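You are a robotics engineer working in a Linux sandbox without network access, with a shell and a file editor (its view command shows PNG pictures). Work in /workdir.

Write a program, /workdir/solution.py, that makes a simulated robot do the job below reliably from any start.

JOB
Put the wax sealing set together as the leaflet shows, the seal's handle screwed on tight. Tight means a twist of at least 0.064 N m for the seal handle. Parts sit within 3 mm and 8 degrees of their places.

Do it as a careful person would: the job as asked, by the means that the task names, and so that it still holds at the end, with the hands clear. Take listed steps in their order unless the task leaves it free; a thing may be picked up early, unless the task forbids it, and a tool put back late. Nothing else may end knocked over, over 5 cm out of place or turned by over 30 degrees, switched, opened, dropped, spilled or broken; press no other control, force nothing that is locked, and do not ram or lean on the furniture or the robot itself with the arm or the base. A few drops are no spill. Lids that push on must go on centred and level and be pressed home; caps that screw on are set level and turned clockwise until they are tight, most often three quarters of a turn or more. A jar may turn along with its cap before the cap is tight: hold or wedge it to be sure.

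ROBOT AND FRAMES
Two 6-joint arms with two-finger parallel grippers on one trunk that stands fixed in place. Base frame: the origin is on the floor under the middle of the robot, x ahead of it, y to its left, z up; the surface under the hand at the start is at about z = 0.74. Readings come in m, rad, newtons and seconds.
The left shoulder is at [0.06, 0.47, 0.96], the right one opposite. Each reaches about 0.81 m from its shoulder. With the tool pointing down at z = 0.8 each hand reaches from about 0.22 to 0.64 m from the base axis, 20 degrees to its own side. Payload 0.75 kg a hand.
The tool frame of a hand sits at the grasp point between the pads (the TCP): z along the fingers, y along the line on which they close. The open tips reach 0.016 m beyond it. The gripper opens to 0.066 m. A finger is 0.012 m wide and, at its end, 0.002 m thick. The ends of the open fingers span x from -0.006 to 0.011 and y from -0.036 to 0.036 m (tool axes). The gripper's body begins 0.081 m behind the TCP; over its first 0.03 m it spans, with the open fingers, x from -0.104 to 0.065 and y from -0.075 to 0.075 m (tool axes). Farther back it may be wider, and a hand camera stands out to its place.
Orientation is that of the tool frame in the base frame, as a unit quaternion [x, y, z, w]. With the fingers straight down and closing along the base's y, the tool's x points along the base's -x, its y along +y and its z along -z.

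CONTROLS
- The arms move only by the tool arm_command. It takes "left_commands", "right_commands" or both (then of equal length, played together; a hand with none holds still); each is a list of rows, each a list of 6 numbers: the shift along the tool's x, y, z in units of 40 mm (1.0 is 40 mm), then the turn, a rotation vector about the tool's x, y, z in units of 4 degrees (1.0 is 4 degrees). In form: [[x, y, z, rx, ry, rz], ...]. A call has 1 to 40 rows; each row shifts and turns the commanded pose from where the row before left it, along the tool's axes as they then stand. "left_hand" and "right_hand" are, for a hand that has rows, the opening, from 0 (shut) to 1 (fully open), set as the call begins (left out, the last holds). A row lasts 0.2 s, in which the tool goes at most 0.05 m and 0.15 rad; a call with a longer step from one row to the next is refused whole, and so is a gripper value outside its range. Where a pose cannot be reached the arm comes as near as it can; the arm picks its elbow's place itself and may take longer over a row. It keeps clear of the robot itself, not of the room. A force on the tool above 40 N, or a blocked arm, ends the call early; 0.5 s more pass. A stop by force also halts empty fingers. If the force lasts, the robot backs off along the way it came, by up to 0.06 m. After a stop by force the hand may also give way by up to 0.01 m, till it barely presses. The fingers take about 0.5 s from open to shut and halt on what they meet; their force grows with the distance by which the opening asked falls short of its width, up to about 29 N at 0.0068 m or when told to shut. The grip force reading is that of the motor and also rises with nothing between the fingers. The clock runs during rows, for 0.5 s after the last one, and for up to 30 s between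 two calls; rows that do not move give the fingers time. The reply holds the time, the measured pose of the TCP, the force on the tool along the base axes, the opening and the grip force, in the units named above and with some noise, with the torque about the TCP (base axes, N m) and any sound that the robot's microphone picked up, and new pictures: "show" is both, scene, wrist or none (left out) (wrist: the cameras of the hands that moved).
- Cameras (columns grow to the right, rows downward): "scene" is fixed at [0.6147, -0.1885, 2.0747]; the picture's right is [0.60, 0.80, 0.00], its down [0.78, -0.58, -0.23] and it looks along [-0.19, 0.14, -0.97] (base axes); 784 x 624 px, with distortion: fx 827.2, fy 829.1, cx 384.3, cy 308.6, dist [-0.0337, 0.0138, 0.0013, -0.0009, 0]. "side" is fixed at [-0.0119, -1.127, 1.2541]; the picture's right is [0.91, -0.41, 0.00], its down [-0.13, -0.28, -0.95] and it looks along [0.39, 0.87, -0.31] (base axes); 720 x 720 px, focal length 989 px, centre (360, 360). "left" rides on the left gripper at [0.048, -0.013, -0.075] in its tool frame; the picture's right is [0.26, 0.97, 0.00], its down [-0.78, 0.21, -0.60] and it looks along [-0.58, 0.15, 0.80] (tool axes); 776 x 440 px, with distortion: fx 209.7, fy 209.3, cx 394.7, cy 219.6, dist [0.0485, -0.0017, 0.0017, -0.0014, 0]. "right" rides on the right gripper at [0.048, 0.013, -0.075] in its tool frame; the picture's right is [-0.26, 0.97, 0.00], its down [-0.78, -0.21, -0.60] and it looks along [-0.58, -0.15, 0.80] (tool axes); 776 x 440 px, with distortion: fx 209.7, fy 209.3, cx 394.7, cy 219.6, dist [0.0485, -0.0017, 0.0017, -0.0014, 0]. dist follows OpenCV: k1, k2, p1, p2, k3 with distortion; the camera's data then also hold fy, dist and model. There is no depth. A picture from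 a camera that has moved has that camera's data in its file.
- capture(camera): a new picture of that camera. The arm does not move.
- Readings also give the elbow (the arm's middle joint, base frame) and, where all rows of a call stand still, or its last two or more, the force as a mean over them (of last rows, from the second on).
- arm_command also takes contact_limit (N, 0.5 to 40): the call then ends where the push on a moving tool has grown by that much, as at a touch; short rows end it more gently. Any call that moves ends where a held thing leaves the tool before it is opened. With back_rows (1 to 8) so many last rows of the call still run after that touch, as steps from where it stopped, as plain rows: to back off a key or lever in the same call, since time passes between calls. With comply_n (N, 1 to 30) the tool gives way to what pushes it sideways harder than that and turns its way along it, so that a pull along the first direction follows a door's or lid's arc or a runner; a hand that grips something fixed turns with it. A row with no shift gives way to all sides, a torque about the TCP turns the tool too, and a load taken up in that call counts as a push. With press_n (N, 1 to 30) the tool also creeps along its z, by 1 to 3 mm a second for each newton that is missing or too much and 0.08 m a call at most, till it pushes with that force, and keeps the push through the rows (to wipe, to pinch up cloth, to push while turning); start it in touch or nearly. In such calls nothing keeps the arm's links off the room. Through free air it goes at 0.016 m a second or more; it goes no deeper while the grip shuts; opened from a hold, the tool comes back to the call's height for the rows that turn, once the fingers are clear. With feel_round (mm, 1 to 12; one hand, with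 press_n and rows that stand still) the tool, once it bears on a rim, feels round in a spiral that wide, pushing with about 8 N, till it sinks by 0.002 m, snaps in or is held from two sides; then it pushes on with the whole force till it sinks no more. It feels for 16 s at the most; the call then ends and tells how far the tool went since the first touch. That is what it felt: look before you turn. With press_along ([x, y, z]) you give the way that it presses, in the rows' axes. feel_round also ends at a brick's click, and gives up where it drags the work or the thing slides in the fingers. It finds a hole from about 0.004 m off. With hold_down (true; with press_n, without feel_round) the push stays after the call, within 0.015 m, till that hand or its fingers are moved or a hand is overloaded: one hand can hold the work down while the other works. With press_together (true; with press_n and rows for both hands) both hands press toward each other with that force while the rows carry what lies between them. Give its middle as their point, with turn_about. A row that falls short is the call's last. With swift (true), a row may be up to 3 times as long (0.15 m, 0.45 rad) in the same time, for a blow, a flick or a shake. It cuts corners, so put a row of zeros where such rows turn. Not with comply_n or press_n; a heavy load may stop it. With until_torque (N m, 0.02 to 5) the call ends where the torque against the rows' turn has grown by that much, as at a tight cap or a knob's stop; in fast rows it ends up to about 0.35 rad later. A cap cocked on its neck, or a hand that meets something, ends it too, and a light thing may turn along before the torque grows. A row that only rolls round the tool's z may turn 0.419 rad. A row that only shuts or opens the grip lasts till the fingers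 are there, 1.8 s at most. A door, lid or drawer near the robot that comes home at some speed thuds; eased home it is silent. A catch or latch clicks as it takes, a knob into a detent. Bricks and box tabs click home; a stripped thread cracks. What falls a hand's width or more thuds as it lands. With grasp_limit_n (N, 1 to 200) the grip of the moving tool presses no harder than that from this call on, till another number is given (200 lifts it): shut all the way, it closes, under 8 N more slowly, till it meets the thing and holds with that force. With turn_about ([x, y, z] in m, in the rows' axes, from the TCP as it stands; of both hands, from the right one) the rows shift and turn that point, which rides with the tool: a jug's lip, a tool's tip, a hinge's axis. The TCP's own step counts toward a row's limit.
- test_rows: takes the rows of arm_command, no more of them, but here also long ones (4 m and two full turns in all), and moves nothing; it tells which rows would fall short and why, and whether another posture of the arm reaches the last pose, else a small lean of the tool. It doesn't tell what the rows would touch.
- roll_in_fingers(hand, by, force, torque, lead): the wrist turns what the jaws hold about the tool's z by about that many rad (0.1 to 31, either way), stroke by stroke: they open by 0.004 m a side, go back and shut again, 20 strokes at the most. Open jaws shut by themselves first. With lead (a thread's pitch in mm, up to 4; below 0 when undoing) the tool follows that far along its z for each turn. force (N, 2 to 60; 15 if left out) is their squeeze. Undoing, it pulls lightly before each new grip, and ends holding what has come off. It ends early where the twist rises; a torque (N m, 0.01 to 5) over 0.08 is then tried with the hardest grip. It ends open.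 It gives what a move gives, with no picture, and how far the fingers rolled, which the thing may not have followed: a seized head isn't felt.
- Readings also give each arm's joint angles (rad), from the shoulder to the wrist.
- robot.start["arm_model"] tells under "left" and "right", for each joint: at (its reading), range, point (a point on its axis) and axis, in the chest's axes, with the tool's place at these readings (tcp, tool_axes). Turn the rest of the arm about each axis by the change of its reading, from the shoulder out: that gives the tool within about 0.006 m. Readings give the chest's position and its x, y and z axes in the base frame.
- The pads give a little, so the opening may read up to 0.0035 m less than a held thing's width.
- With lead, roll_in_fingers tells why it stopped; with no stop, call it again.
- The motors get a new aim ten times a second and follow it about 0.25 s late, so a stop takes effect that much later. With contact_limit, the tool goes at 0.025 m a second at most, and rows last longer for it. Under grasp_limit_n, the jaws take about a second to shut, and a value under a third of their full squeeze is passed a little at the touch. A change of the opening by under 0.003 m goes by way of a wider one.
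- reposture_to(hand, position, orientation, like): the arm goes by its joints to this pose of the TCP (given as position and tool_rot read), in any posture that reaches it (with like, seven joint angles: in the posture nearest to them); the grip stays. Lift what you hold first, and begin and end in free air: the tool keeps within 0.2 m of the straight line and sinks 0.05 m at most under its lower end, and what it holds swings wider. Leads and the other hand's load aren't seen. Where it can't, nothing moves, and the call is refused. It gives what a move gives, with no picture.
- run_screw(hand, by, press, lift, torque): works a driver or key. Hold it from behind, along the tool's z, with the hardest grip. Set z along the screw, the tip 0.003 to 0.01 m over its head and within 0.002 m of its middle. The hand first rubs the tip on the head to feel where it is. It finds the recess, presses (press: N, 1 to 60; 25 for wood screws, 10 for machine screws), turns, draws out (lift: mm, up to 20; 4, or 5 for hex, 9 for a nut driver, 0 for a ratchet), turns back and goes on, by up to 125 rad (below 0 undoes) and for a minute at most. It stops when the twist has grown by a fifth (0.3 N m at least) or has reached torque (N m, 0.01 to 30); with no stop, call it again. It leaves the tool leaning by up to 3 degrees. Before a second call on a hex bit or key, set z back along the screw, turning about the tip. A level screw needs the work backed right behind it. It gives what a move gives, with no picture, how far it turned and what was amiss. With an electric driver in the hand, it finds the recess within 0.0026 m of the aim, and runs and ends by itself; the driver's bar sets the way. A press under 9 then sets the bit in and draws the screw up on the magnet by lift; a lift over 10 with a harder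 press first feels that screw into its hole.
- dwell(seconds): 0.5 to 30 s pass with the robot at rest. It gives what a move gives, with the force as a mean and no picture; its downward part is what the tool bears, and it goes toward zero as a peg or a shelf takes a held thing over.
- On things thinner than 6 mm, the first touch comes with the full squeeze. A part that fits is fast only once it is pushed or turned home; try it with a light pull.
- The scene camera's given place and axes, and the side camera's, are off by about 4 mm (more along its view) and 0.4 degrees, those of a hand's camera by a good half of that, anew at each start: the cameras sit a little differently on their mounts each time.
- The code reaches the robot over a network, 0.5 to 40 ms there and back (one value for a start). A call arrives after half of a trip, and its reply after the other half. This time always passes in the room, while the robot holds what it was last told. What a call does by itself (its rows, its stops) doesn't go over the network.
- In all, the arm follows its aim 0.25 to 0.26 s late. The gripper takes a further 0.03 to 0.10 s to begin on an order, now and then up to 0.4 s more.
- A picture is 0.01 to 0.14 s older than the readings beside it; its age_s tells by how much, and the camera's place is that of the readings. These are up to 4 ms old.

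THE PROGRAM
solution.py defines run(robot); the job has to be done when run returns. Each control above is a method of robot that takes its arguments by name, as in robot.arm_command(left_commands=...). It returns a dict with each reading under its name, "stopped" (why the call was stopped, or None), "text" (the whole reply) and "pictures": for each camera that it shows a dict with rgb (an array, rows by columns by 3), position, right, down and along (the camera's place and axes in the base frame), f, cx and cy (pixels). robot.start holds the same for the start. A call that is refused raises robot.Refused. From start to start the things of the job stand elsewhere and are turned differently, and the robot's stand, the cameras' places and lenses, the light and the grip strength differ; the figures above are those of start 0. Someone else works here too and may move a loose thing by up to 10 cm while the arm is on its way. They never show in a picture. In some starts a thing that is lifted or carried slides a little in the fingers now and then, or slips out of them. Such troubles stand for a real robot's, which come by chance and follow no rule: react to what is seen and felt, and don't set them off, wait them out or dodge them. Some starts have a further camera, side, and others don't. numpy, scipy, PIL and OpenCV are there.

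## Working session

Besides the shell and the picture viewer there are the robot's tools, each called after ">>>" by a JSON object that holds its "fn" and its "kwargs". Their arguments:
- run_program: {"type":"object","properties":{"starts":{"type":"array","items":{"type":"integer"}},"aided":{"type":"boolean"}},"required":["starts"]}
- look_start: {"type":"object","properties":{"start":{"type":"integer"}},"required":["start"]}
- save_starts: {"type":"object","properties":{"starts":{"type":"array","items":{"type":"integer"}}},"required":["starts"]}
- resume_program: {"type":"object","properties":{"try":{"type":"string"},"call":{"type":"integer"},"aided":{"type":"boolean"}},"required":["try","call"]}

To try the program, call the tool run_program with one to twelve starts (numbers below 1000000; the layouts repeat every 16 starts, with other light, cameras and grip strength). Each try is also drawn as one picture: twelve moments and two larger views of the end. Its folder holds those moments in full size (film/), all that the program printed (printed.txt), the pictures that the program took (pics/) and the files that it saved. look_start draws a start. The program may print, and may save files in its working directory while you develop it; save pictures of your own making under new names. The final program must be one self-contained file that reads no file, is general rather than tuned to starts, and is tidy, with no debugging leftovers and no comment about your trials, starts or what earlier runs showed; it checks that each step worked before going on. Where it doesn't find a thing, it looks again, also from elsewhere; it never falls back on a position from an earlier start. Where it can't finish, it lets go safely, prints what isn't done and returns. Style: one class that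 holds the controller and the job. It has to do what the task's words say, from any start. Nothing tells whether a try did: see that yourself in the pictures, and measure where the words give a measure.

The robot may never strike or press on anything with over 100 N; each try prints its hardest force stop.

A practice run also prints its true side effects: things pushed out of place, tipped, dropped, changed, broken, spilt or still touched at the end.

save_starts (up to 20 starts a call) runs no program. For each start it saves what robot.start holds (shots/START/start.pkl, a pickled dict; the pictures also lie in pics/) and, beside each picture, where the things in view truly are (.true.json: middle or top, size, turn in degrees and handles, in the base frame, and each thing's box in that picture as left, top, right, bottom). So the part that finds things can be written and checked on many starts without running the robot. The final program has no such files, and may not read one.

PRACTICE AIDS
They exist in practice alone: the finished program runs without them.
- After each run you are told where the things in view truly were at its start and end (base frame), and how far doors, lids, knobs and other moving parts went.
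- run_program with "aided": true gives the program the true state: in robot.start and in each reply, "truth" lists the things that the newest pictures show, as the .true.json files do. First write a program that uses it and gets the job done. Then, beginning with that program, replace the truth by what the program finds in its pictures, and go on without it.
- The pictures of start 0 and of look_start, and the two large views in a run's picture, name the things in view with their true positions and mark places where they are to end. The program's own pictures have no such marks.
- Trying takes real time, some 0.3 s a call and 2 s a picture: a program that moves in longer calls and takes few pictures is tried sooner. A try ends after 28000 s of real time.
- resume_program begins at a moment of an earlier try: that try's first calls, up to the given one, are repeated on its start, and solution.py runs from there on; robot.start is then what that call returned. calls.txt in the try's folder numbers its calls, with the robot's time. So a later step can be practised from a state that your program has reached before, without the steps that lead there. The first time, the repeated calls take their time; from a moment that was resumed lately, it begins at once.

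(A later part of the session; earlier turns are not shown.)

```bash
cd /workdir && ls && wc -l src/*.py && cat mk.sh && cat src/a_geo.py src/a_scene.py
```

```text
__pycache__
bias.py
brief.py
calib.py
dev.py
ed.py
exp
fr.py
kin.py
mk.sh
old
pics
runs
shares.py
shots
snap.py
solution.py
src
start0
t1.py
t10.py
t11.py
t12.py
t13.py
t14.py
t15.py
t16.py
t17.py
t18.py
t19.py
t2.py
t20.py
t21.py
t22.py
t23.py
t3.py
t4.py
t5.py
t6.py
t7.py
t8.py
t9.py
tools.py
v
  532 src/a_geo.py
  115 src/a_scene.py
  215 src/b_belief.py
  177 src/c_move.py
  166 src/d_find.py
  172 src/e_hand.py
  189 src/f_job.py
 1566 total
#!/bin/sh
cd /workdir; cat src/*.py exp/truth.py exp/log.py "$@" > solution.py; python -m py_compile solution.py
"""Puts the wax sealing set together: tealight, pillars, ring, spoon, seal head, seal handle.

The program keeps one belief (an extended Kalman filter) about the arms' joint errors, the cameras'
mounts and the pose of every part. Each picture corrects it by matching the parts' edges, and every
grasp and every placing is steered by that belief and checked in a new picture.
"""
from itertools import product
from types import SimpleNamespace

import cv2
import numpy as np
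from scipy.optimize import linprog
from scipy.spatial import cKDTree
from scipy.spatial.transform import Rotation

MM, DEG = 1e-3, np.pi / 180
UP = np.array([0.0, 0.0, 1.0])
TABLE, LEAFLET_LEAN = 0.74, 26 * DEG


# ------------------------------------------------------------------ rigid motions

def rot(vector):
    return cv2.Rodrigues(np.array(vector, float))[0]


def rotvec(matrix):
    return Rotation.from_matrix(matrix).as_rotvec()


def pose(position=(0, 0, 0), axes=None):
    T = np.eye(4)
    T[:3, 3] = position
    if axes is not None:
        T[:3, :3] = axes
    return T


def flat(x, y, z, yaw=0.0):
    return pose((x, y, z), rot((0, 0, yaw)))


def inv(T):
    return pose(-T[:3, :3].T @ T[:3, 3], T[:3, :3].T)


def apply(T, points):
    return np.asarray(points, float) @ T[:3, :3].T + T[:3, 3]


def nudge(T, step):
    """T shifted by step[:3] and turned about its own origin by step[3:], both in the outer axes."""
    return pose(T[:3, 3] + step[:3], rot(step[3:]) @ T[:3, :3])


def gap(A, B):
    """The step that nudges A to B."""
    return np.r_[B[:3, 3] - A[:3, 3], rotvec(B[:3, :3] @ A[:3, :3].T)]


def raised(T, height):
    return pose(T[:3, 3] + height * UP, T[:3, :3])


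def yaw_of(T):
    return np.arctan2(T[1, 0], T[0, 0])


def tilt_of(T):
    return np.arccos(np.clip(T[..., 2, 2], -1, 1))


def wrap(angle, period=2 * np.pi):
    return (angle + period / 2) % period - period / 2


def norm(v):
    return np.linalg.norm(v, axis=-1)


def unit(v):
    return v / np.maximum(norm(v), 1e-12)[..., None]


def heading(angle):
    return np.stack([np.cos(angle), np.sin(angle), np.zeros_like(angle, float)], -1)


def circle(radius, height, count=8):
    return radius * heading((np.arange(count) + 0.5) * 2 * np.pi / count) + height * UP


def lever(point):
    """Turns a small motion given at the origin into the same motion given at point."""
    A = np.eye(6)
    A[:3, 3:] = np.cross(point, np.eye(3))
    return A


def spread(shift, turn):
    """Variances of a pose from its doubt in mm and degrees (one number or three for each)."""
    return np.diag(np.r_[np.ones(3) * shift * MM, np.ones(3) * turn * DEG] ** 2)


# ------------------------------------------------------------------ solids and their edges

def edge_rows(points, tangents, one, other, sharp):
    """Edge samples as rows of point, tangent, the normals of the two faces, and whether they form a crease."""
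    return np.stack(np.broadcast_arrays(points, tangents, one, other, np.full(3, float(sharp))), 1)


def lathe(profile, at=(0, 0, 0), axes=None, hole=False, bands=(), unseen=()):
    """A solid of revolution, or a round hole, from (radius, height) pairs in mm, bottom first."""
    r, z = np.array(profile, float).T * MM
    frame = pose(np.array(at) * MM, axes)
    back = inv(frame)
    walls = unit(np.c_[np.diff(z), -np.diff(r)]) * (-1 if hole else 1)
    faces = np.vstack([[0, 1 if hole else -1], walls, [0, 1]])
    rims = [np.zeros((0, 5, 3))]
    for i in set(range(len(r))) - set(unseen):
        out = heading(np.linspace(0, 2 * np.pi, max(16, int(2 * np.pi * r[i] / MM)), endpoint=False))
        one, other = ((m[0] * out + m[1] * UP) @ frame[:3, :3].T for m in faces[i:i + 2])
        rims.append(edge_rows(apply(frame, r[i] * out + z[i] * UP), np.cross(UP, out) @ frame[:3, :3].T,
                              one, other, faces[i] @ faces[i + 1] < 0.75 or i in bands))
    heights = np.zeros(0) if hole else np.arange(z[0] + MM / 2, z[-1], MM)
    radii, slopes = np.interp(heights, z, r), walls[np.searchsorted(z, heights) - 1]

    def depth(points):
        p = apply(back, points)
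        side = np.interp(p[..., 2], z, r) - np.hypot(p[..., 0], p[..., 1])
        return np.minimum(np.minimum(side, z[-1] - p[..., 2] + hole), p[..., 2] - z[0])

    def flanks(eye):
        eye = apply(back, eye)
        cosine = (radii - slopes[:, 1] / slopes[:, 0] * (eye[2] - heights)) / (np.hypot(*eye[:2]) + 1e-9)
        for side in (-1, 1):
            out = heading(np.arctan2(eye[1], eye[0]) + side * np.arccos(np.clip(cosine, -1, 1)))
            rows = np.stack([radii[:, None] * out + heights[:, None] * UP - back[:3, 3],
                             slopes[:, :1] * UP - slopes[:, 1:] * out, out], 1)
            yield rows[np.abs(cosine) < 0.97] @ frame[:3, :3].T

    sides = [apply(frame, circle(radius, height)) for radius, height in zip(radii[4::7], heights[4::7])]
    return SimpleNamespace(hole=hole, depth=depth, rims=np.concatenate(rims), flanks=flanks, sides=sides)


def slab(size, at=(0, 0, 0), radius=0.0, hole=False):
    """A box, or a pocket, with its upright edges rounded; sizes in mm, at is the middle of its base."""
    half, height, at, radius = np.array(size[:2]) / 2 * MM, size[2] * MM, np.array(at) * MM, radius * MM
    arc = np.linspace(0, np.pi / 2, 7) if radius else [0.0]
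    corners = np.array([at + np.r_[(half - radius) * sign, 0] + radius * heading(a + k * np.pi / 2)
                        for k, sign in enumerate([(1, 1), (-1, 1), (-1, -1), (1, -1)]) for a in arc])
    sides = np.roll(corners, -1, 0) - corners
    walls = unit(np.cross(sides, UP)) * (-1 if hole else 1)

    def line(start, along, one, other, sharp=True):
        count = max(1, round(norm(along) / MM))
        return edge_rows(start + (np.arange(count)[:, None] + 0.5) / count * along, unit(along), one, other, sharp)

    rims = [line(c, s, w, UP if hole else -UP) for c, s, w in zip(corners, sides, walls)]
    rims += [line(c + height * UP, s, w, UP) for c, s, w in zip(corners, sides, walls)]
    if not hole:
        rims += [line(c, height * UP, walls[i], walls[i - 1], not radius) for i, c in enumerate(corners)]

    def depth(points):
        p = points - at
        x, y = (np.abs(p[..., k]) - half[k] + radius for k in (0, 1))
        side = radius - np.hypot(np.maximum(x, 0), np.maximum(y, 0)) - np.minimum(np.maximum(x, y), 0)
        return np.minimum(np.minimum(side, height - p[..., 2] + hole), p[..., 2])

    return SimpleNamespace(hole=hole, depth=depth, rims=np.concatenate(rims), flanks=lambda eye: (), sides=[])


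def shape(*pieces):
    """Solids less holes, with the box round them all and points on their skin."""
    rims = np.concatenate([piece.rims for piece in pieces])
    body = SimpleNamespace(pieces=pieces, rims=rims, low=rims[:, 0].min(0) - MM, high=rims[:, 0].max(0) + MM)
    top = np.array(list(product(*(np.arange(body.low[k], body.high[k], 5 * MM) for k in (0, 1)), [body.high[2] - MM])))
    sides = [points for piece in pieces for points in piece.sides]
    body.skin = np.concatenate([rims[::4, 0], top[depth_in(body, top) > -0.5 * MM], *sides])
    return body


def depth_in(body, points):
    """About how far the points lie inside a shape; below 0 outside."""
    depth = np.max([piece.depth(points) for piece in body.pieces if not piece.hole], 0)
    for piece in body.pieces:
        if piece.hole:
            depth = np.minimum(depth, -piece.depth(points))
    return depth


def hidden_by(body, points, eye):
    """Which points a shape hides from eye (all in the shape's frame)."""
    ray = unit(eye - points) + 1e-9
    a, b = (body.low - points) / ray, (body.high - points) / ray
    near = np.maximum(np.minimum(a, b).max(1), 0.3 * MM)
    far = np.minimum(np.maximum(a, b).min(1), norm(eye - points))
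    hidden = far > near
    if hidden.any():
        t = near[hidden, None] + (far - near)[hidden, None] * np.linspace(0, 1, 20) ** 1.5
        hidden[hidden] = (depth_in(body, points[hidden, None] + t[..., None] * ray[hidden, None]) > 0.12 * MM).any(1)
    return hidden


# ------------------------------------------------------------------ the arms

SIDES, OTHER = {"left": 1, "right": -1}, {"left": "right", "right": "left"}
UPPER_ARM, FOREARM, HAND = np.array([0.05955, 0, 0.3]), 0.3, 0.1997
LOW, HIGH = np.array([-2.9, -1.75, 0.55, -2.9, 0.2, -2.9]), np.array([2.9, 1.18, 3.0, 2.9, 2.1, 2.9])
SAG, FRICTION = np.array([0, -16, 7, 0, -7, 0]) * 1e-3, np.array([1.5, 19, 2.5, 1, 1.5, 1.5]) * 1e-3
STIFFNESS, MOST_LAG = np.array([43, 265, 227, 20, 70, 10]), np.array([35, 60, 90, 35, 70, 35]) * 1e-3
JAW, TIP = 0.066, np.array([2.8, 0, 16.5]) * MM
MOUNTS = {"left": pose(np.array([47.7, -12.6, -75.2]) * MM, rot(np.array([-31.15, -23.96, 72.42]) * DEG)),
          "right": pose(np.array([47.7, 12.6, -75.2]) * MM, rot(np.array([-25.65, -33.38, 100.8]) * DEG))}
FINGER = np.array([[(7.7, 0, 16.6), (7.7, 2.6, 16.5), (-2, 2.6, 16.5), (-2, 0, 16.6)],
                   [(17.6, 4.5, -32), (17.6, 23, -32), (-19.5, 23, -32), (-19.5, 4.8, -32)],
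                   [(23, 5, -42), (24, 28, -42), (-23, 28, -42), (-23, 5.8, -42)],
                   [(24, 6, -72), (24, 34, -72), (-30, 34, -60), (-30, 7, -60)]]) * MM
HOUSING = np.array([list(product(x, y, z)) for x, y, z in [
    ((-30, 30), (-75, 75), (-130, -72)), ((30, 65), (-36, 36), (-120, -72)), ((-112, -30), (-32, 32), (-145, -81))]]) * MM
FINGER_EDGES = np.array([[(7.95, 3.2, 15), (13.6, 14.8, -12.6)], [(-3, 0.33, 13.9), (-21.7, 5.4, -38.3)]]) * MM


def shoulder(hand):
    return np.array([0.06, 0.47 * SIDES[hand], 0.96])


def forward(hand, q):
    """The tool's pose at these joint angles, a point on each joint's axis, and the axes."""
    roll, pitch = -SIDES[hand] * UP, np.array([0.0, 1.0, 0.0])
    links = (0 * UP, UPPER_ARM, FOREARM * UP, 0 * UP, 0 * UP, HAND * UP)
    R, p, points, axes = np.eye(3), shoulder(hand), [], []
    for axis, angle, link in zip((roll, pitch, pitch, roll, pitch, roll), q, links):
        points.append(p)
        axes.append(R @ axis)
        R = R @ rot(axis * angle)
        p = p + R @ link
    return pose(p, R), np.array(points), np.array(axes)


def jacobian(hand, q, point):
    """How the tool moves at a point (base frame) with each joint."""
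    _, points, axes = forward(hand, q)
    return np.c_[np.cross(axes, point - points), axes].T


def backward(hand, T):
    """The joint angles for poses of the tool, elbow up; the arm is stretched where it falls short."""
    x, y, z = np.moveaxis(T[..., :3, 3] - HAND * T[..., :3, 2] - shoulder(hand), -1, 0)
    upper, crank = norm(UPPER_ARM), np.arctan2(UPPER_ARM[0], UPPER_ARM[2])
    bend = np.arccos(np.clip((x * x + y * y + z * z - upper ** 2 - FOREARM ** 2) / (2 * upper * FOREARM), -1, 1))
    swing = np.arctan2(y, x)
    lift = np.arctan2(np.hypot(x, y), z) - np.arctan2(FOREARM * np.sin(bend), upper + FOREARM * np.cos(bend))
    out, sine, cosine = heading(swing), np.sin(lift + bend)[..., None], np.cos(lift + bend)[..., None]
    M = np.stack([cosine * out - sine * UP, np.cross(UP, out), sine * out + cosine * UP], -2) @ T[..., :3, :3]
    s = -SIDES[hand]
    return np.stack([s * swing, lift - crank, bend + crank, s * np.arctan2(M[..., 1, 2], M[..., 0, 2]),
                     tilt_of(M), s * np.arctan2(M[..., 2, 1], -M[..., 2, 0])], -1)


def bearing(hand, point):
    """The azimuth of a point as seen from a shoulder."""
    return np.arctan2(*(point - shoulder(hand))[1::-1])


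def pointing(tip, azimuth, lean):
    """The tool's pose with the fingertips at tip, leaning toward azimuth, closing along a level line."""
    R = rot((0, 0, azimuth)) @ rot((0, np.pi - lean, 0))
    return pose(np.asarray(tip) - R @ TIP, R)


def both_fingers(points, width):
    """Points of one finger, given from its inner face, on both fingers at this opening."""
    return np.array([(points + [0, width / 2, 0]) * [1, side, 1] for side in (1, -1)])


def depth_in_hand(points, width):
    """About how far points (tool frame) lie inside the hand; below 0 outside."""
    x, y, z = points[:, 0], np.abs(points[:, 1]) - width / 2, points[:, 2]
    front, back, inner, outer = (np.interp(-z, -FINGER[:, 0, 2], FINGER[:, corner, axis])
                                 for corner, axis in ((0, 0), (2, 0), (0, 1), (1, 1)))
    depths = [np.min([front - x, x - back, y - inner, 0.9 * (outer - y), FINGER[0, 0, 2] - z], 0)]
    return np.max(depths + [np.minimum(points - box[0], box[-1] - points).min(1) for box in HOUSING], 0)


# ------------------------------------------------------------------ the parts

STOVE, POCKET = np.array([-36, 0, 0]), np.array([54, 0, 0])
HOLES = 31 * heading(np.array([90, 210, 330]) * DEG)
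RACK_HOLES = np.array([pose((x * MM, 0, 4.7 * MM)) for x in (-69, -23, 23, 69)])
PILLARS = ("pillar 1", "pillar 2", "pillar 3")
RODS = (*PILLARS, "handle")
SHAPES = {
    "board": shape(slab((170, 92, 14), radius=10.3), lathe([(19.6, 11.3), (19.6, 14)], STOVE, hole=True),
                   slab((25, 25, 3.6), POCKET + 10.4 * UP, hole=True),
                   *(lathe([(4, 6), (4, 14)], STOVE + at, hole=True, unseen=[0]) for at in HOLES)),
    "rack": shape(slab((180, 50, 11.7))),
    "tealight": shape(lathe([(18.7, 0), (18.7, 15)])),
    **dict.fromkeys(PILLARS, shape(lathe([(2.9, 0), (3.9, 1.8), (3.9, 7)], unseen=[2]), lathe([(6, 7), (6, 49)]),
                                   lathe([(3.9, 49), (3.9, 54.2), (2.9, 56)], unseen=[0]))),
    "ring": shape(lathe([(42, 0), (42, 9.7)]), lathe([(17, 0), (17, 9.7)], hole=True),
                  *(lathe([(4.4, 0), (4.4, 9.7)], at, hole=True) for at in HOLES)),
    "spoon": shape(lathe([(20.9, -1.8), (20.9, 0)]), lathe([(10, -14), (16, -1.8)], unseen=[1]),
                   lathe([(14.8, -1), (14.8, 0)], hole=True, unseen=[0]), slab((24.5, 5.7, 1.8), (32.9, 0, -1.8)),
                   lathe([(3.5, 0), (5.7, 7), (5.7, 55.3)], (44.9, 0, 0.3), rot((0, 88 * DEG, 0)))),
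    "head": shape(slab((23.8, 23.8, 12)), lathe([(2, 12), (2, 20.6)], unseen=[0])),
    "handle": shape(lathe([(7, 0), (7, 13.3), (6.3, 23.5), (11.6, 41.2), (11.85, 56.7), (8.9, 63.8)], bands=[1])),
}


def grips(pinch, width, azimuths=range(0, 360, 15), aside=(0,), rolls=(0,), cost=0.0):
    """Ways to take a part (mm, degrees), each as the tool's pose on it, the part's width there and a cost.

    pinch: where the fingertips take it; azimuths, aside, rolls: how the hand may face, stand off and roll.
< truncated lines 370-439 >
...                 y * gain + 2 * p2 * x * y + p1 * (r + 2 * y * y)], -1) * view.focal + view.centre


def shows(view, pixels):
    index = np.clip(np.rint(pixels), 0, view.size - 1).astype(int)
    return ((pixels > 3) & (pixels < view.size - 4)).all(-1) & (view.masked[index[..., 1], index[..., 0]] == 0)


def mask_hull(view, points, margin):
    hull = cv2.convexHull(np.rint(project(view, points.reshape(-1, 3))).astype(np.int32))
    cv2.fillConvexPoly(view.masked, hull, 1)
    cv2.polylines(view.masked, [hull], True, 1, 2 * margin + 1)


def outline(view, body, T, others=()):
    """The edges that the view shows of a shape at T (camera frame), as rows of point, tangent, outward."""
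    eye = inv(T)[:3, 3]
    stride = max(1, round(2.4 * norm(eye - (body.low + body.high) / 2) / view.focal[0] / MM))
    rims = body.rims[::stride]
    one, other = (((eye - rims[:, 0]) * rims[:, k]).sum(1) > 0 for k in (2, 3))
    border = one != other
    edge = border | (one & other & (rims[:, 4, 0] > 0))
    rows = np.stack([rims[:, 0], rims[:, 1], (rims[:, 2] + rims[:, 3]) * border[:, None]], 1)[edge]
    rows = np.concatenate([rows] + [f[::stride] for piece in body.pieces for f in piece.flanks(eye)])
    seen = apply(T, rows[:, 0])
    rows = rows[(seen[:, 2] > 0.02) & shows(view, project(view, seen))]
    for blocker, U in [(body, T), *others]:
        back = inv(U)
        rows = rows[~hidden_by(blocker, apply(back @ T, rows[:, 0]), back[:3, 3])]
    if len(rows) < 2:
        return rows
    pixels, normals = edge_pixels(view, T, rows)
    a, b = cKDTree(pixels).query_pairs(3.2, output_type="ndarray").T
    aside = np.abs(((pixels[a] - pixels[b]) * normals[a]).sum(1))
    behind = np.abs(((rows[a, 0] - rows[b, 0]) * unit(eye - rows[a, 0])).sum(1))
    twins = (np.abs((normals[a] * normals[b]).sum(1)) > 0.9) & ((aside > 0.6) | (behind > 2 * stride * MM))
    blurred = np.r_[a[twins], b[twins]]
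    return np.delete(rows, blurred[norm(rows[blurred, 2]) == 0], 0)


def edge_pixels(view, T, rows):
    """Where edge rows fall in the picture, and their normals there, pointing out of the shape."""
    pixels, ahead, out = (project(view, apply(T, rows[:, 0] + step * 1e-4)) for step in (0, rows[:, 1], rows[:, 2]))
    normals = unit(ahead - pixels)[:, ::-1] * [1, -1]
    return pixels, normals * np.where(((out - pixels) * normals).sum(1) < 0, -1, 1)[:, None]


def find_edges(view, pixels, normals, reach):
    """For each pixel the offset of the likeliest edge along its normal, and that edge's strength."""
    offsets = np.arange(-reach - 1, reach + 1.01, 0.5)
    profile = 0
    for side in (-0.7, 0.7):
        at = (pixels + side * normals[:, ::-1] * [1, -1])[:, None] + normals[:, None] * offsets[:, None]
        profile = profile + cv2.remap(view.tones, at.astype(np.float32), None, cv2.INTER_CUBIC,
                                      borderMode=cv2.BORDER_REPLICATE) / 2
    scale = 2 * np.sqrt(np.maximum(profile.mean(1, keepdims=True), 0) + 8)
    strength = norm((profile[:, 2:] - profile[:, :-2]) / scale)
    middle = strength[:, 1:-1]
    peak = (middle >= strength[:, :-2]) & (middle > strength[:, 2:])
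    best = (peak * np.sqrt(middle) * np.exp(-0.5 * (offsets[2:-2] / (0.6 * reach)) ** 2)).argmax(1)
    index = np.arange(len(pixels))
    a, b, c = (strength[index, best + k] for k in range(3))
    return offsets[best + 2] + np.clip(0.25 * (c - a) / np.maximum(2 * b - a - c, 1e-6), -0.25, 0.25), b * peak[index, best]


def edge_maps(view, blur):
    """How much each pixel looks like an edge, as a vector at twice the angle of the edge's normal."""
    if not view.maps:
        roots = np.sqrt(view.tones + 8)
        dx, dy = cv2.Sobel(roots, -1, 1, 0, scale=1 / 8), cv2.Sobel(roots, -1, 0, 1, scale=1 / 8)
        xx, xy, yy = (cv2.transform(a * b, np.ones((1, 3))) for a, b in ((dx, dx), (dx, dy), (dy, dy)))
        strength = np.sqrt(xx + yy) + 1e-6
        gain = strength / (strength + 0.35) / (cv2.magnitude(xx - yy, 2 * xy) + 1e-6)
        gain *= np.minimum(strength / cv2.dilate(strength, np.ones((3, 3))), 1) ** 2 * (view.masked == 0)
        view.maps[0] = np.dstack([(xx - yy) * gain, 2 * xy * gain])
    if blur not in view.maps:
        view.maps[blur] = cv2.GaussianBlur(view.maps[0], (0, 0), blur) * (1 + blur)
    return view.maps[blur]


def edge_scores(view, poses, rows, blur):
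    """How well the edge rows fit the picture at each of many poses (camera frame)."""
    turn, shift = poses[:, :3, :3].transpose(0, 2, 1), poses[:, None, :3, 3]
    pixels = project(view, rows[:, 0] @ turn + shift)
    x, y = np.moveaxis(unit(project(view, (rows[:, 0] + 1e-4 * rows[:, 1]) @ turn + shift) - pixels), -1, 0)
    found = cv2.remap(edge_maps(view, blur), pixels.astype(np.float32), None, cv2.INTER_LINEAR)
    return np.maximum(found[..., 0] * (y * y - x * x) - found[..., 1] * 2 * x * y, -0.05).mean(1)


def nudged_poses(T, steps):
    poses = np.tile(T, (len(steps), 1, 1))
    poses[:, :3, :3] = Rotation.from_rotvec(steps[:, 3:]).as_matrix() @ T[:3, :3]
    poses[:, :3, 3] += steps[:, :3]
    return poses


def search_edges(view, T, rows, doubt, pixels, rng):
    """The step from T, drawn by its doubt (that many pixels wide), at which the edge rows fit best."""
    rows = rows[::max(1, len(rows) // 70)]
    root = np.linalg.cholesky(doubt)
    best, width, count = np.zeros((1, 6)), 1.2, int(np.clip(250 * pixels, 400, 3000))
    while True:
        draws = np.r_[best, best[rng.integers(len(best), size=count)] + width * rng.normal(size=(count, 6))]
        blur = int(np.clip(round(width * pixels / 3), 1, 3))
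        scores = edge_scores(view, nudged_poses(T, draws @ root.T), rows, blur) - 0.002 * (draws ** 2).sum(1)
        best = draws[np.argsort(-scores)[:12]]
        if width * pixels < 1.0:
            return root @ best[0]
        width, count = width * 0.45, max(400, count * 2 // 3)


def pixel_slopes(view, T, rows, normals):
    """How far each edge row moves along its normal in the picture for a step of T."""
    points = apply(T, rows[:, 0])
    slopes = np.column_stack([((project(view, points + step) - project(view, points)) * normals).sum(1) / 1e-5
                              for step in np.eye(3) * 1e-5])
    return np.c_[slopes, np.cross(points - T[:3, 3], slopes)]


def fit_edges(view, T, rows, doubt, step):
    """Refines the step from T; gives it, the picture's information on it, and the share of edges found."""
    prior = np.zeros((7, 7))
    prior[:6, :6], prior[6, 6] = np.linalg.inv(doubt), 1 / 0.25 ** 2
    guess, border = np.r_[step, 0.0], norm(rows[:, 2]) > 0
    for reach in (3, 2, 1.5):
        U = nudge(T, guess[:6])
        pixels, normals = edge_pixels(view, U, rows)
        slopes = np.c_[pixel_slopes(view, U, rows, normals), border]
        offsets, strength = find_edges(view, pixels, normals, reach)
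        wanted = offsets + slopes[:, :6] @ guess[:6]
        trust = np.clip(strength / 0.25 - 0.6, 0, 1) / (0.3 ** 2 * max(2, len(rows) / 40))
        for _ in range(3):
            misses = wanted - slopes @ guess
            weights = trust / (1 + (misses / (reach / 3)) ** 2) ** 2
            information = slopes.T @ (slopes * weights[:, None])
            guess = np.linalg.solve(information + prior, slopes.T @ (weights * wanted))
    swell = information[:6, 6]
    return (guess[:6], information[:6, :6] - np.outer(swell, swell) / (information[6, 6] + prior[6, 6]),
            np.mean((np.abs(misses) < 0.8) & (strength > 0.25)))


def locate(view, T, rows, doubt, rng):
    """Finds edge rows near the pose T (camera frame): the pose, the information on it, the share of edges."""
    doubt = doubt + spread(0.1, 0.1)
    slopes = pixel_slopes(view, T, rows, edge_pixels(view, T, rows)[1])
    pixels = np.sqrt(np.mean((slopes @ doubt * slopes).sum(1)))
    step = search_edges(view, T, rows, doubt, pixels, rng) if pixels > 0.9 else np.zeros(6)
    step, information, share = fit_edges(view, T, rows, doubt, step)
    return SimpleNamespace(pose=nudge(T, step), information=information, share=share)


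# ------------------------------------------------------------------ the table from above

GRAIN, CORNER, EXTENT = 1.5 * MM, np.array([0.78, 0.48]), (640, 380)
DARK_WOOD, LIGHT_WOOD = [(0.22, -0.13, -0.5, 0.1, 0.09, 0.35)], [(0.19, -0.28, 0.08, 0.09, 0.1, 0.25)]
WHITE, RED = [(0.02, -0.04, 0.45, 0.08, 0.1, 0.17)], [(0.65, -0.1, -0.8, 0.25, 0.18, 0.45)]
BRASS = [(0.25, -1.0, -0.1, 0.15, 0.3, 0.55), (0.1, -0.5, 0.45, 0.15, 0.3, 0.15), *WHITE]
BARE = [(0, 0, -0.15, 0.06, 0.06, 0.4)]


def looks(tint, patches, period, *rests, gaps=()):
    """How a thing shows from above: its colour at these points, after what turn it looks the same, how it lies.

    A tint lists log(red / green), log(blue / green) and log(green) against the table, then their tolerances.
    A rest is a height and a pitch (mm, degrees). Gaps are points at which it has another colour.
    """
    return SimpleNamespace(tint=np.array(tint), patches=np.array(patches) * MM, gaps=np.reshape(gaps, (-1, 3)) * MM,
                           period=period * DEG, rests=[pose((0, 0, z * MM), rot((0, pitch * DEG, 0))) for z, pitch in rests])


LOOKS = {
    "board": looks(DARK_WOOD, list(product((15, 30, 75), (-35, -22, 22, 35), [14])), 360, (0, 0),
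                   gaps=STOVE + circle(10, 12)),
    "rack": looks(LIGHT_WOOD, list(product((-84, -46, 0, 46, 84), (-18, 18), [11.7])), 180, (0, 0)),
    "ring": looks(DARK_WOOD, circle(23, 9.7), 120, (0, 0), gaps=HOLES + 8 * UP),
    "spoon": looks(RED, circle(6, -5), 360, (15, 6.6)),
    "tealight": looks(WHITE, circle(11, 15), 0, (0, 0)),
    "handle": looks(RED, circle(5, 52), 0, (0, 0), (7, 83.5)),
    "head": looks(BRASS, circle(8, 12), 90, (0, 0)),
    **dict.fromkeys(PILLARS, looks(BRASS, list(product([0], (-3.7, 0, 3.7), range(12, 45, 8))), 0, (6, 90), (0, 0))),
}


def on_table(column, row):
    return np.stack(np.broadcast_arrays(CORNER[0] - GRAIN * row, CORNER[1] - GRAIN * column, TABLE), -1)


def lifted(points, eye, height):
    """Where the rays from eye to these points pass that high over the table."""
    return eye + (points - eye) * (1 - height / (eye[2] - TABLE))


def overhead(view, T):
    """The view of a camera at T, redrawn as if it looked straight down, with its colours against the table's."""
    points = on_table(*np.meshgrid(*map(np.arange, EXTENT)))
    source = project(view, apply(inv(T), points)).astype(np.float32)
    cy, cx = (CORNER - T[:2, 3]) / GRAIN
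    top = make_view(dict(rgb=cv2.remap(view.rgb, source, None, cv2.INTER_CUBIC), position=T[:3, 3], cx=cx, cy=cy,
                         right=(0, -1, 0), down=(-1, 0, 0), along=(0, 0, -1), f=(T[2, 3] - TABLE) / GRAIN))
    top.masked[~shows(view, source)] = 1
    colours = np.log(top.tones + 8) @ np.array([[1, 0, 0], [-1, -1, 1], [0, 1, 0]], np.float32)
    middle = (np.abs(points[..., :2] - (0.47, 0)) < (0.12, 0.3)).all(-1) & (top.masked == 0)
    top.colours = colours - np.median(colours[middle], 0)
    return top


def tinted(colours, tint):
    """How well colours fit a tint, from 0 to 1."""
    return np.max([np.exp(-0.5 * (((colours - t[:3]) / t[3:]) ** 2).sum(-1)) for t in np.array(tint, np.float32)], 0)


def likely_places(top, name, rest, farthest):
    """The poses on the table, up to so far ahead, at which a thing resting that way best fits the view from above."""
    look, eye, body = LOOKS[name], top.given[:3, 3], SHAPES[name]
    period = look.period if tilt_of(rest) < 0.5 else 2 * np.pi
    anchor = apply(rest, look.patches.mean(0))
    centred = pose(anchor * [-1, -1, 0]) @ rest
    reach = norm(apply(centred, body.skin)[:, :2]).max()
    half = int(reach / GRAIN / (1 - 0.07 / (eye[2] - TABLE))) + 16
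    layers = [np.maximum(edge_maps(top, 1) @ np.float32(way[:2]), -0.05) for way in circle(1, 0, 12)]
    colour = tinted(top.colours, look.tint)
    layers = np.pad(layers + [0.4 * colour, -0.2 * cv2.blur(colour, (3, 3))], ((0, 0), (half, half), (half, half)))
    unmasked = SimpleNamespace(**{**vars(top), "masked": 0 * top.masked})
    best, yaws = np.zeros((2, *EXTENT[::-1]), np.float32)
    for yaw in np.linspace(0, period, int(period * reach / (3 * GRAIN)) + 1, endpoint=False):
        T = inv(top.given) @ flat(*np.clip(eye[:2], (0.4, -0.1), (0.5, 0.1)), TABLE, yaw) @ centred
        rows = outline(unmasked, body, T)
        pixels, normals = edge_pixels(top, T, rows[::len(rows) // 150 + 1])
        ways = np.floor(np.arctan2(*normals.T[::-1]) / np.pi * 12).astype(int) % 12
        patches, gaps = (project(top, apply(T, points)) for points in (look.patches, look.gaps))
        score = 0
        for at, kinds in ((pixels, ways), (patches, [12] * len(patches)), (gaps, [13] * len(gaps))):
            at = np.clip(np.rint(at - project(top, apply(T, look.patches.mean(0)))).astype(int) + half, 0, 2 * half)
            score += sum(layers[k, y:y + EXTENT[1], x:x + EXTENT[0]] for k, (x, y) in zip(kinds, at)) / max(1, len(at))
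        yaws[score > best], best = yaw, np.maximum(best, score)
    best[:int((CORNER[0] - farthest) / GRAIN)] = 0
    peaks = np.argwhere((best == cv2.dilate(best, np.ones((15, 15)))) & (best > 0.3))
    for row, column in peaks[np.argsort(-best[tuple(peaks.T)])[:15]]:
        yield flat(*lifted(on_table(column, row), eye, anchor[2])[:2], TABLE, yaws[row, column]) @ centred


def standing_places(view, back, name, centre):
    """The poses near centre at which a tall round thing, standing on the table, best fits a view (back: its frame)."""
    steps = np.arange(-0.12, 0.12, GRAIN)
    points = np.array([centre[0], centre[1], TABLE]) + np.stack(np.broadcast_arrays(steps[:, None], steps, 0), -1).reshape(-1, 3)
    facing = np.arctan2(*(points - inv(back)[:3, 3]).T[1::-1])
    poses = nudged_poses(pose(), np.c_[points, facing[:, None] * UP])
    plain = shows(view, project(view, apply(back, points + 0.03 * UP)))
    rows = outline(view, SHAPES[name], back @ poses[np.argmin(norm(points[:, :2] - centre[:2]) + ~plain)])
    if len(rows) >= 12:
        scores = (plain * edge_scores(view, back @ poses, rows[::len(rows) // 60 + 1], 1)).reshape(len(steps), -1)
        peaks = np.flatnonzero((scores == cv2.dilate(scores, np.ones((9, 9)))) & (scores > 0.1))
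        yield from poses[peaks[np.argsort(-scores.flat[peaks])[:15]]]


def leaflet_foot(top, board):
    """How far ahead the leaflet stands: the first long edge across the table behind the board."""
    far, y = apply(board, SHAPES["board"].skin)[:, 0].max(), np.linspace(-0.17, 0.17, 110)
    feet, slants = np.arange(far + 0.008, far + 0.16, GRAIN), np.linspace(-0.1, 0.1, 21)
    x = feet[:, None, None] + slants[:, None] * y
    pixels = np.stack(np.broadcast_arrays(CORNER[1] - board[1, 3] - y, CORNER[0] - x), -1) / GRAIN
    level = -cv2.remap(edge_maps(top, 1)[..., 0], pixels.reshape(-1, len(y), 2).astype(np.float32), None, cv2.INTER_LINEAR)
    lines = level.mean(1).reshape(x.shape[:2]).max(1)
    return feet[np.argmax(lines > max(0.2, 0.5 * lines.max()))]
```

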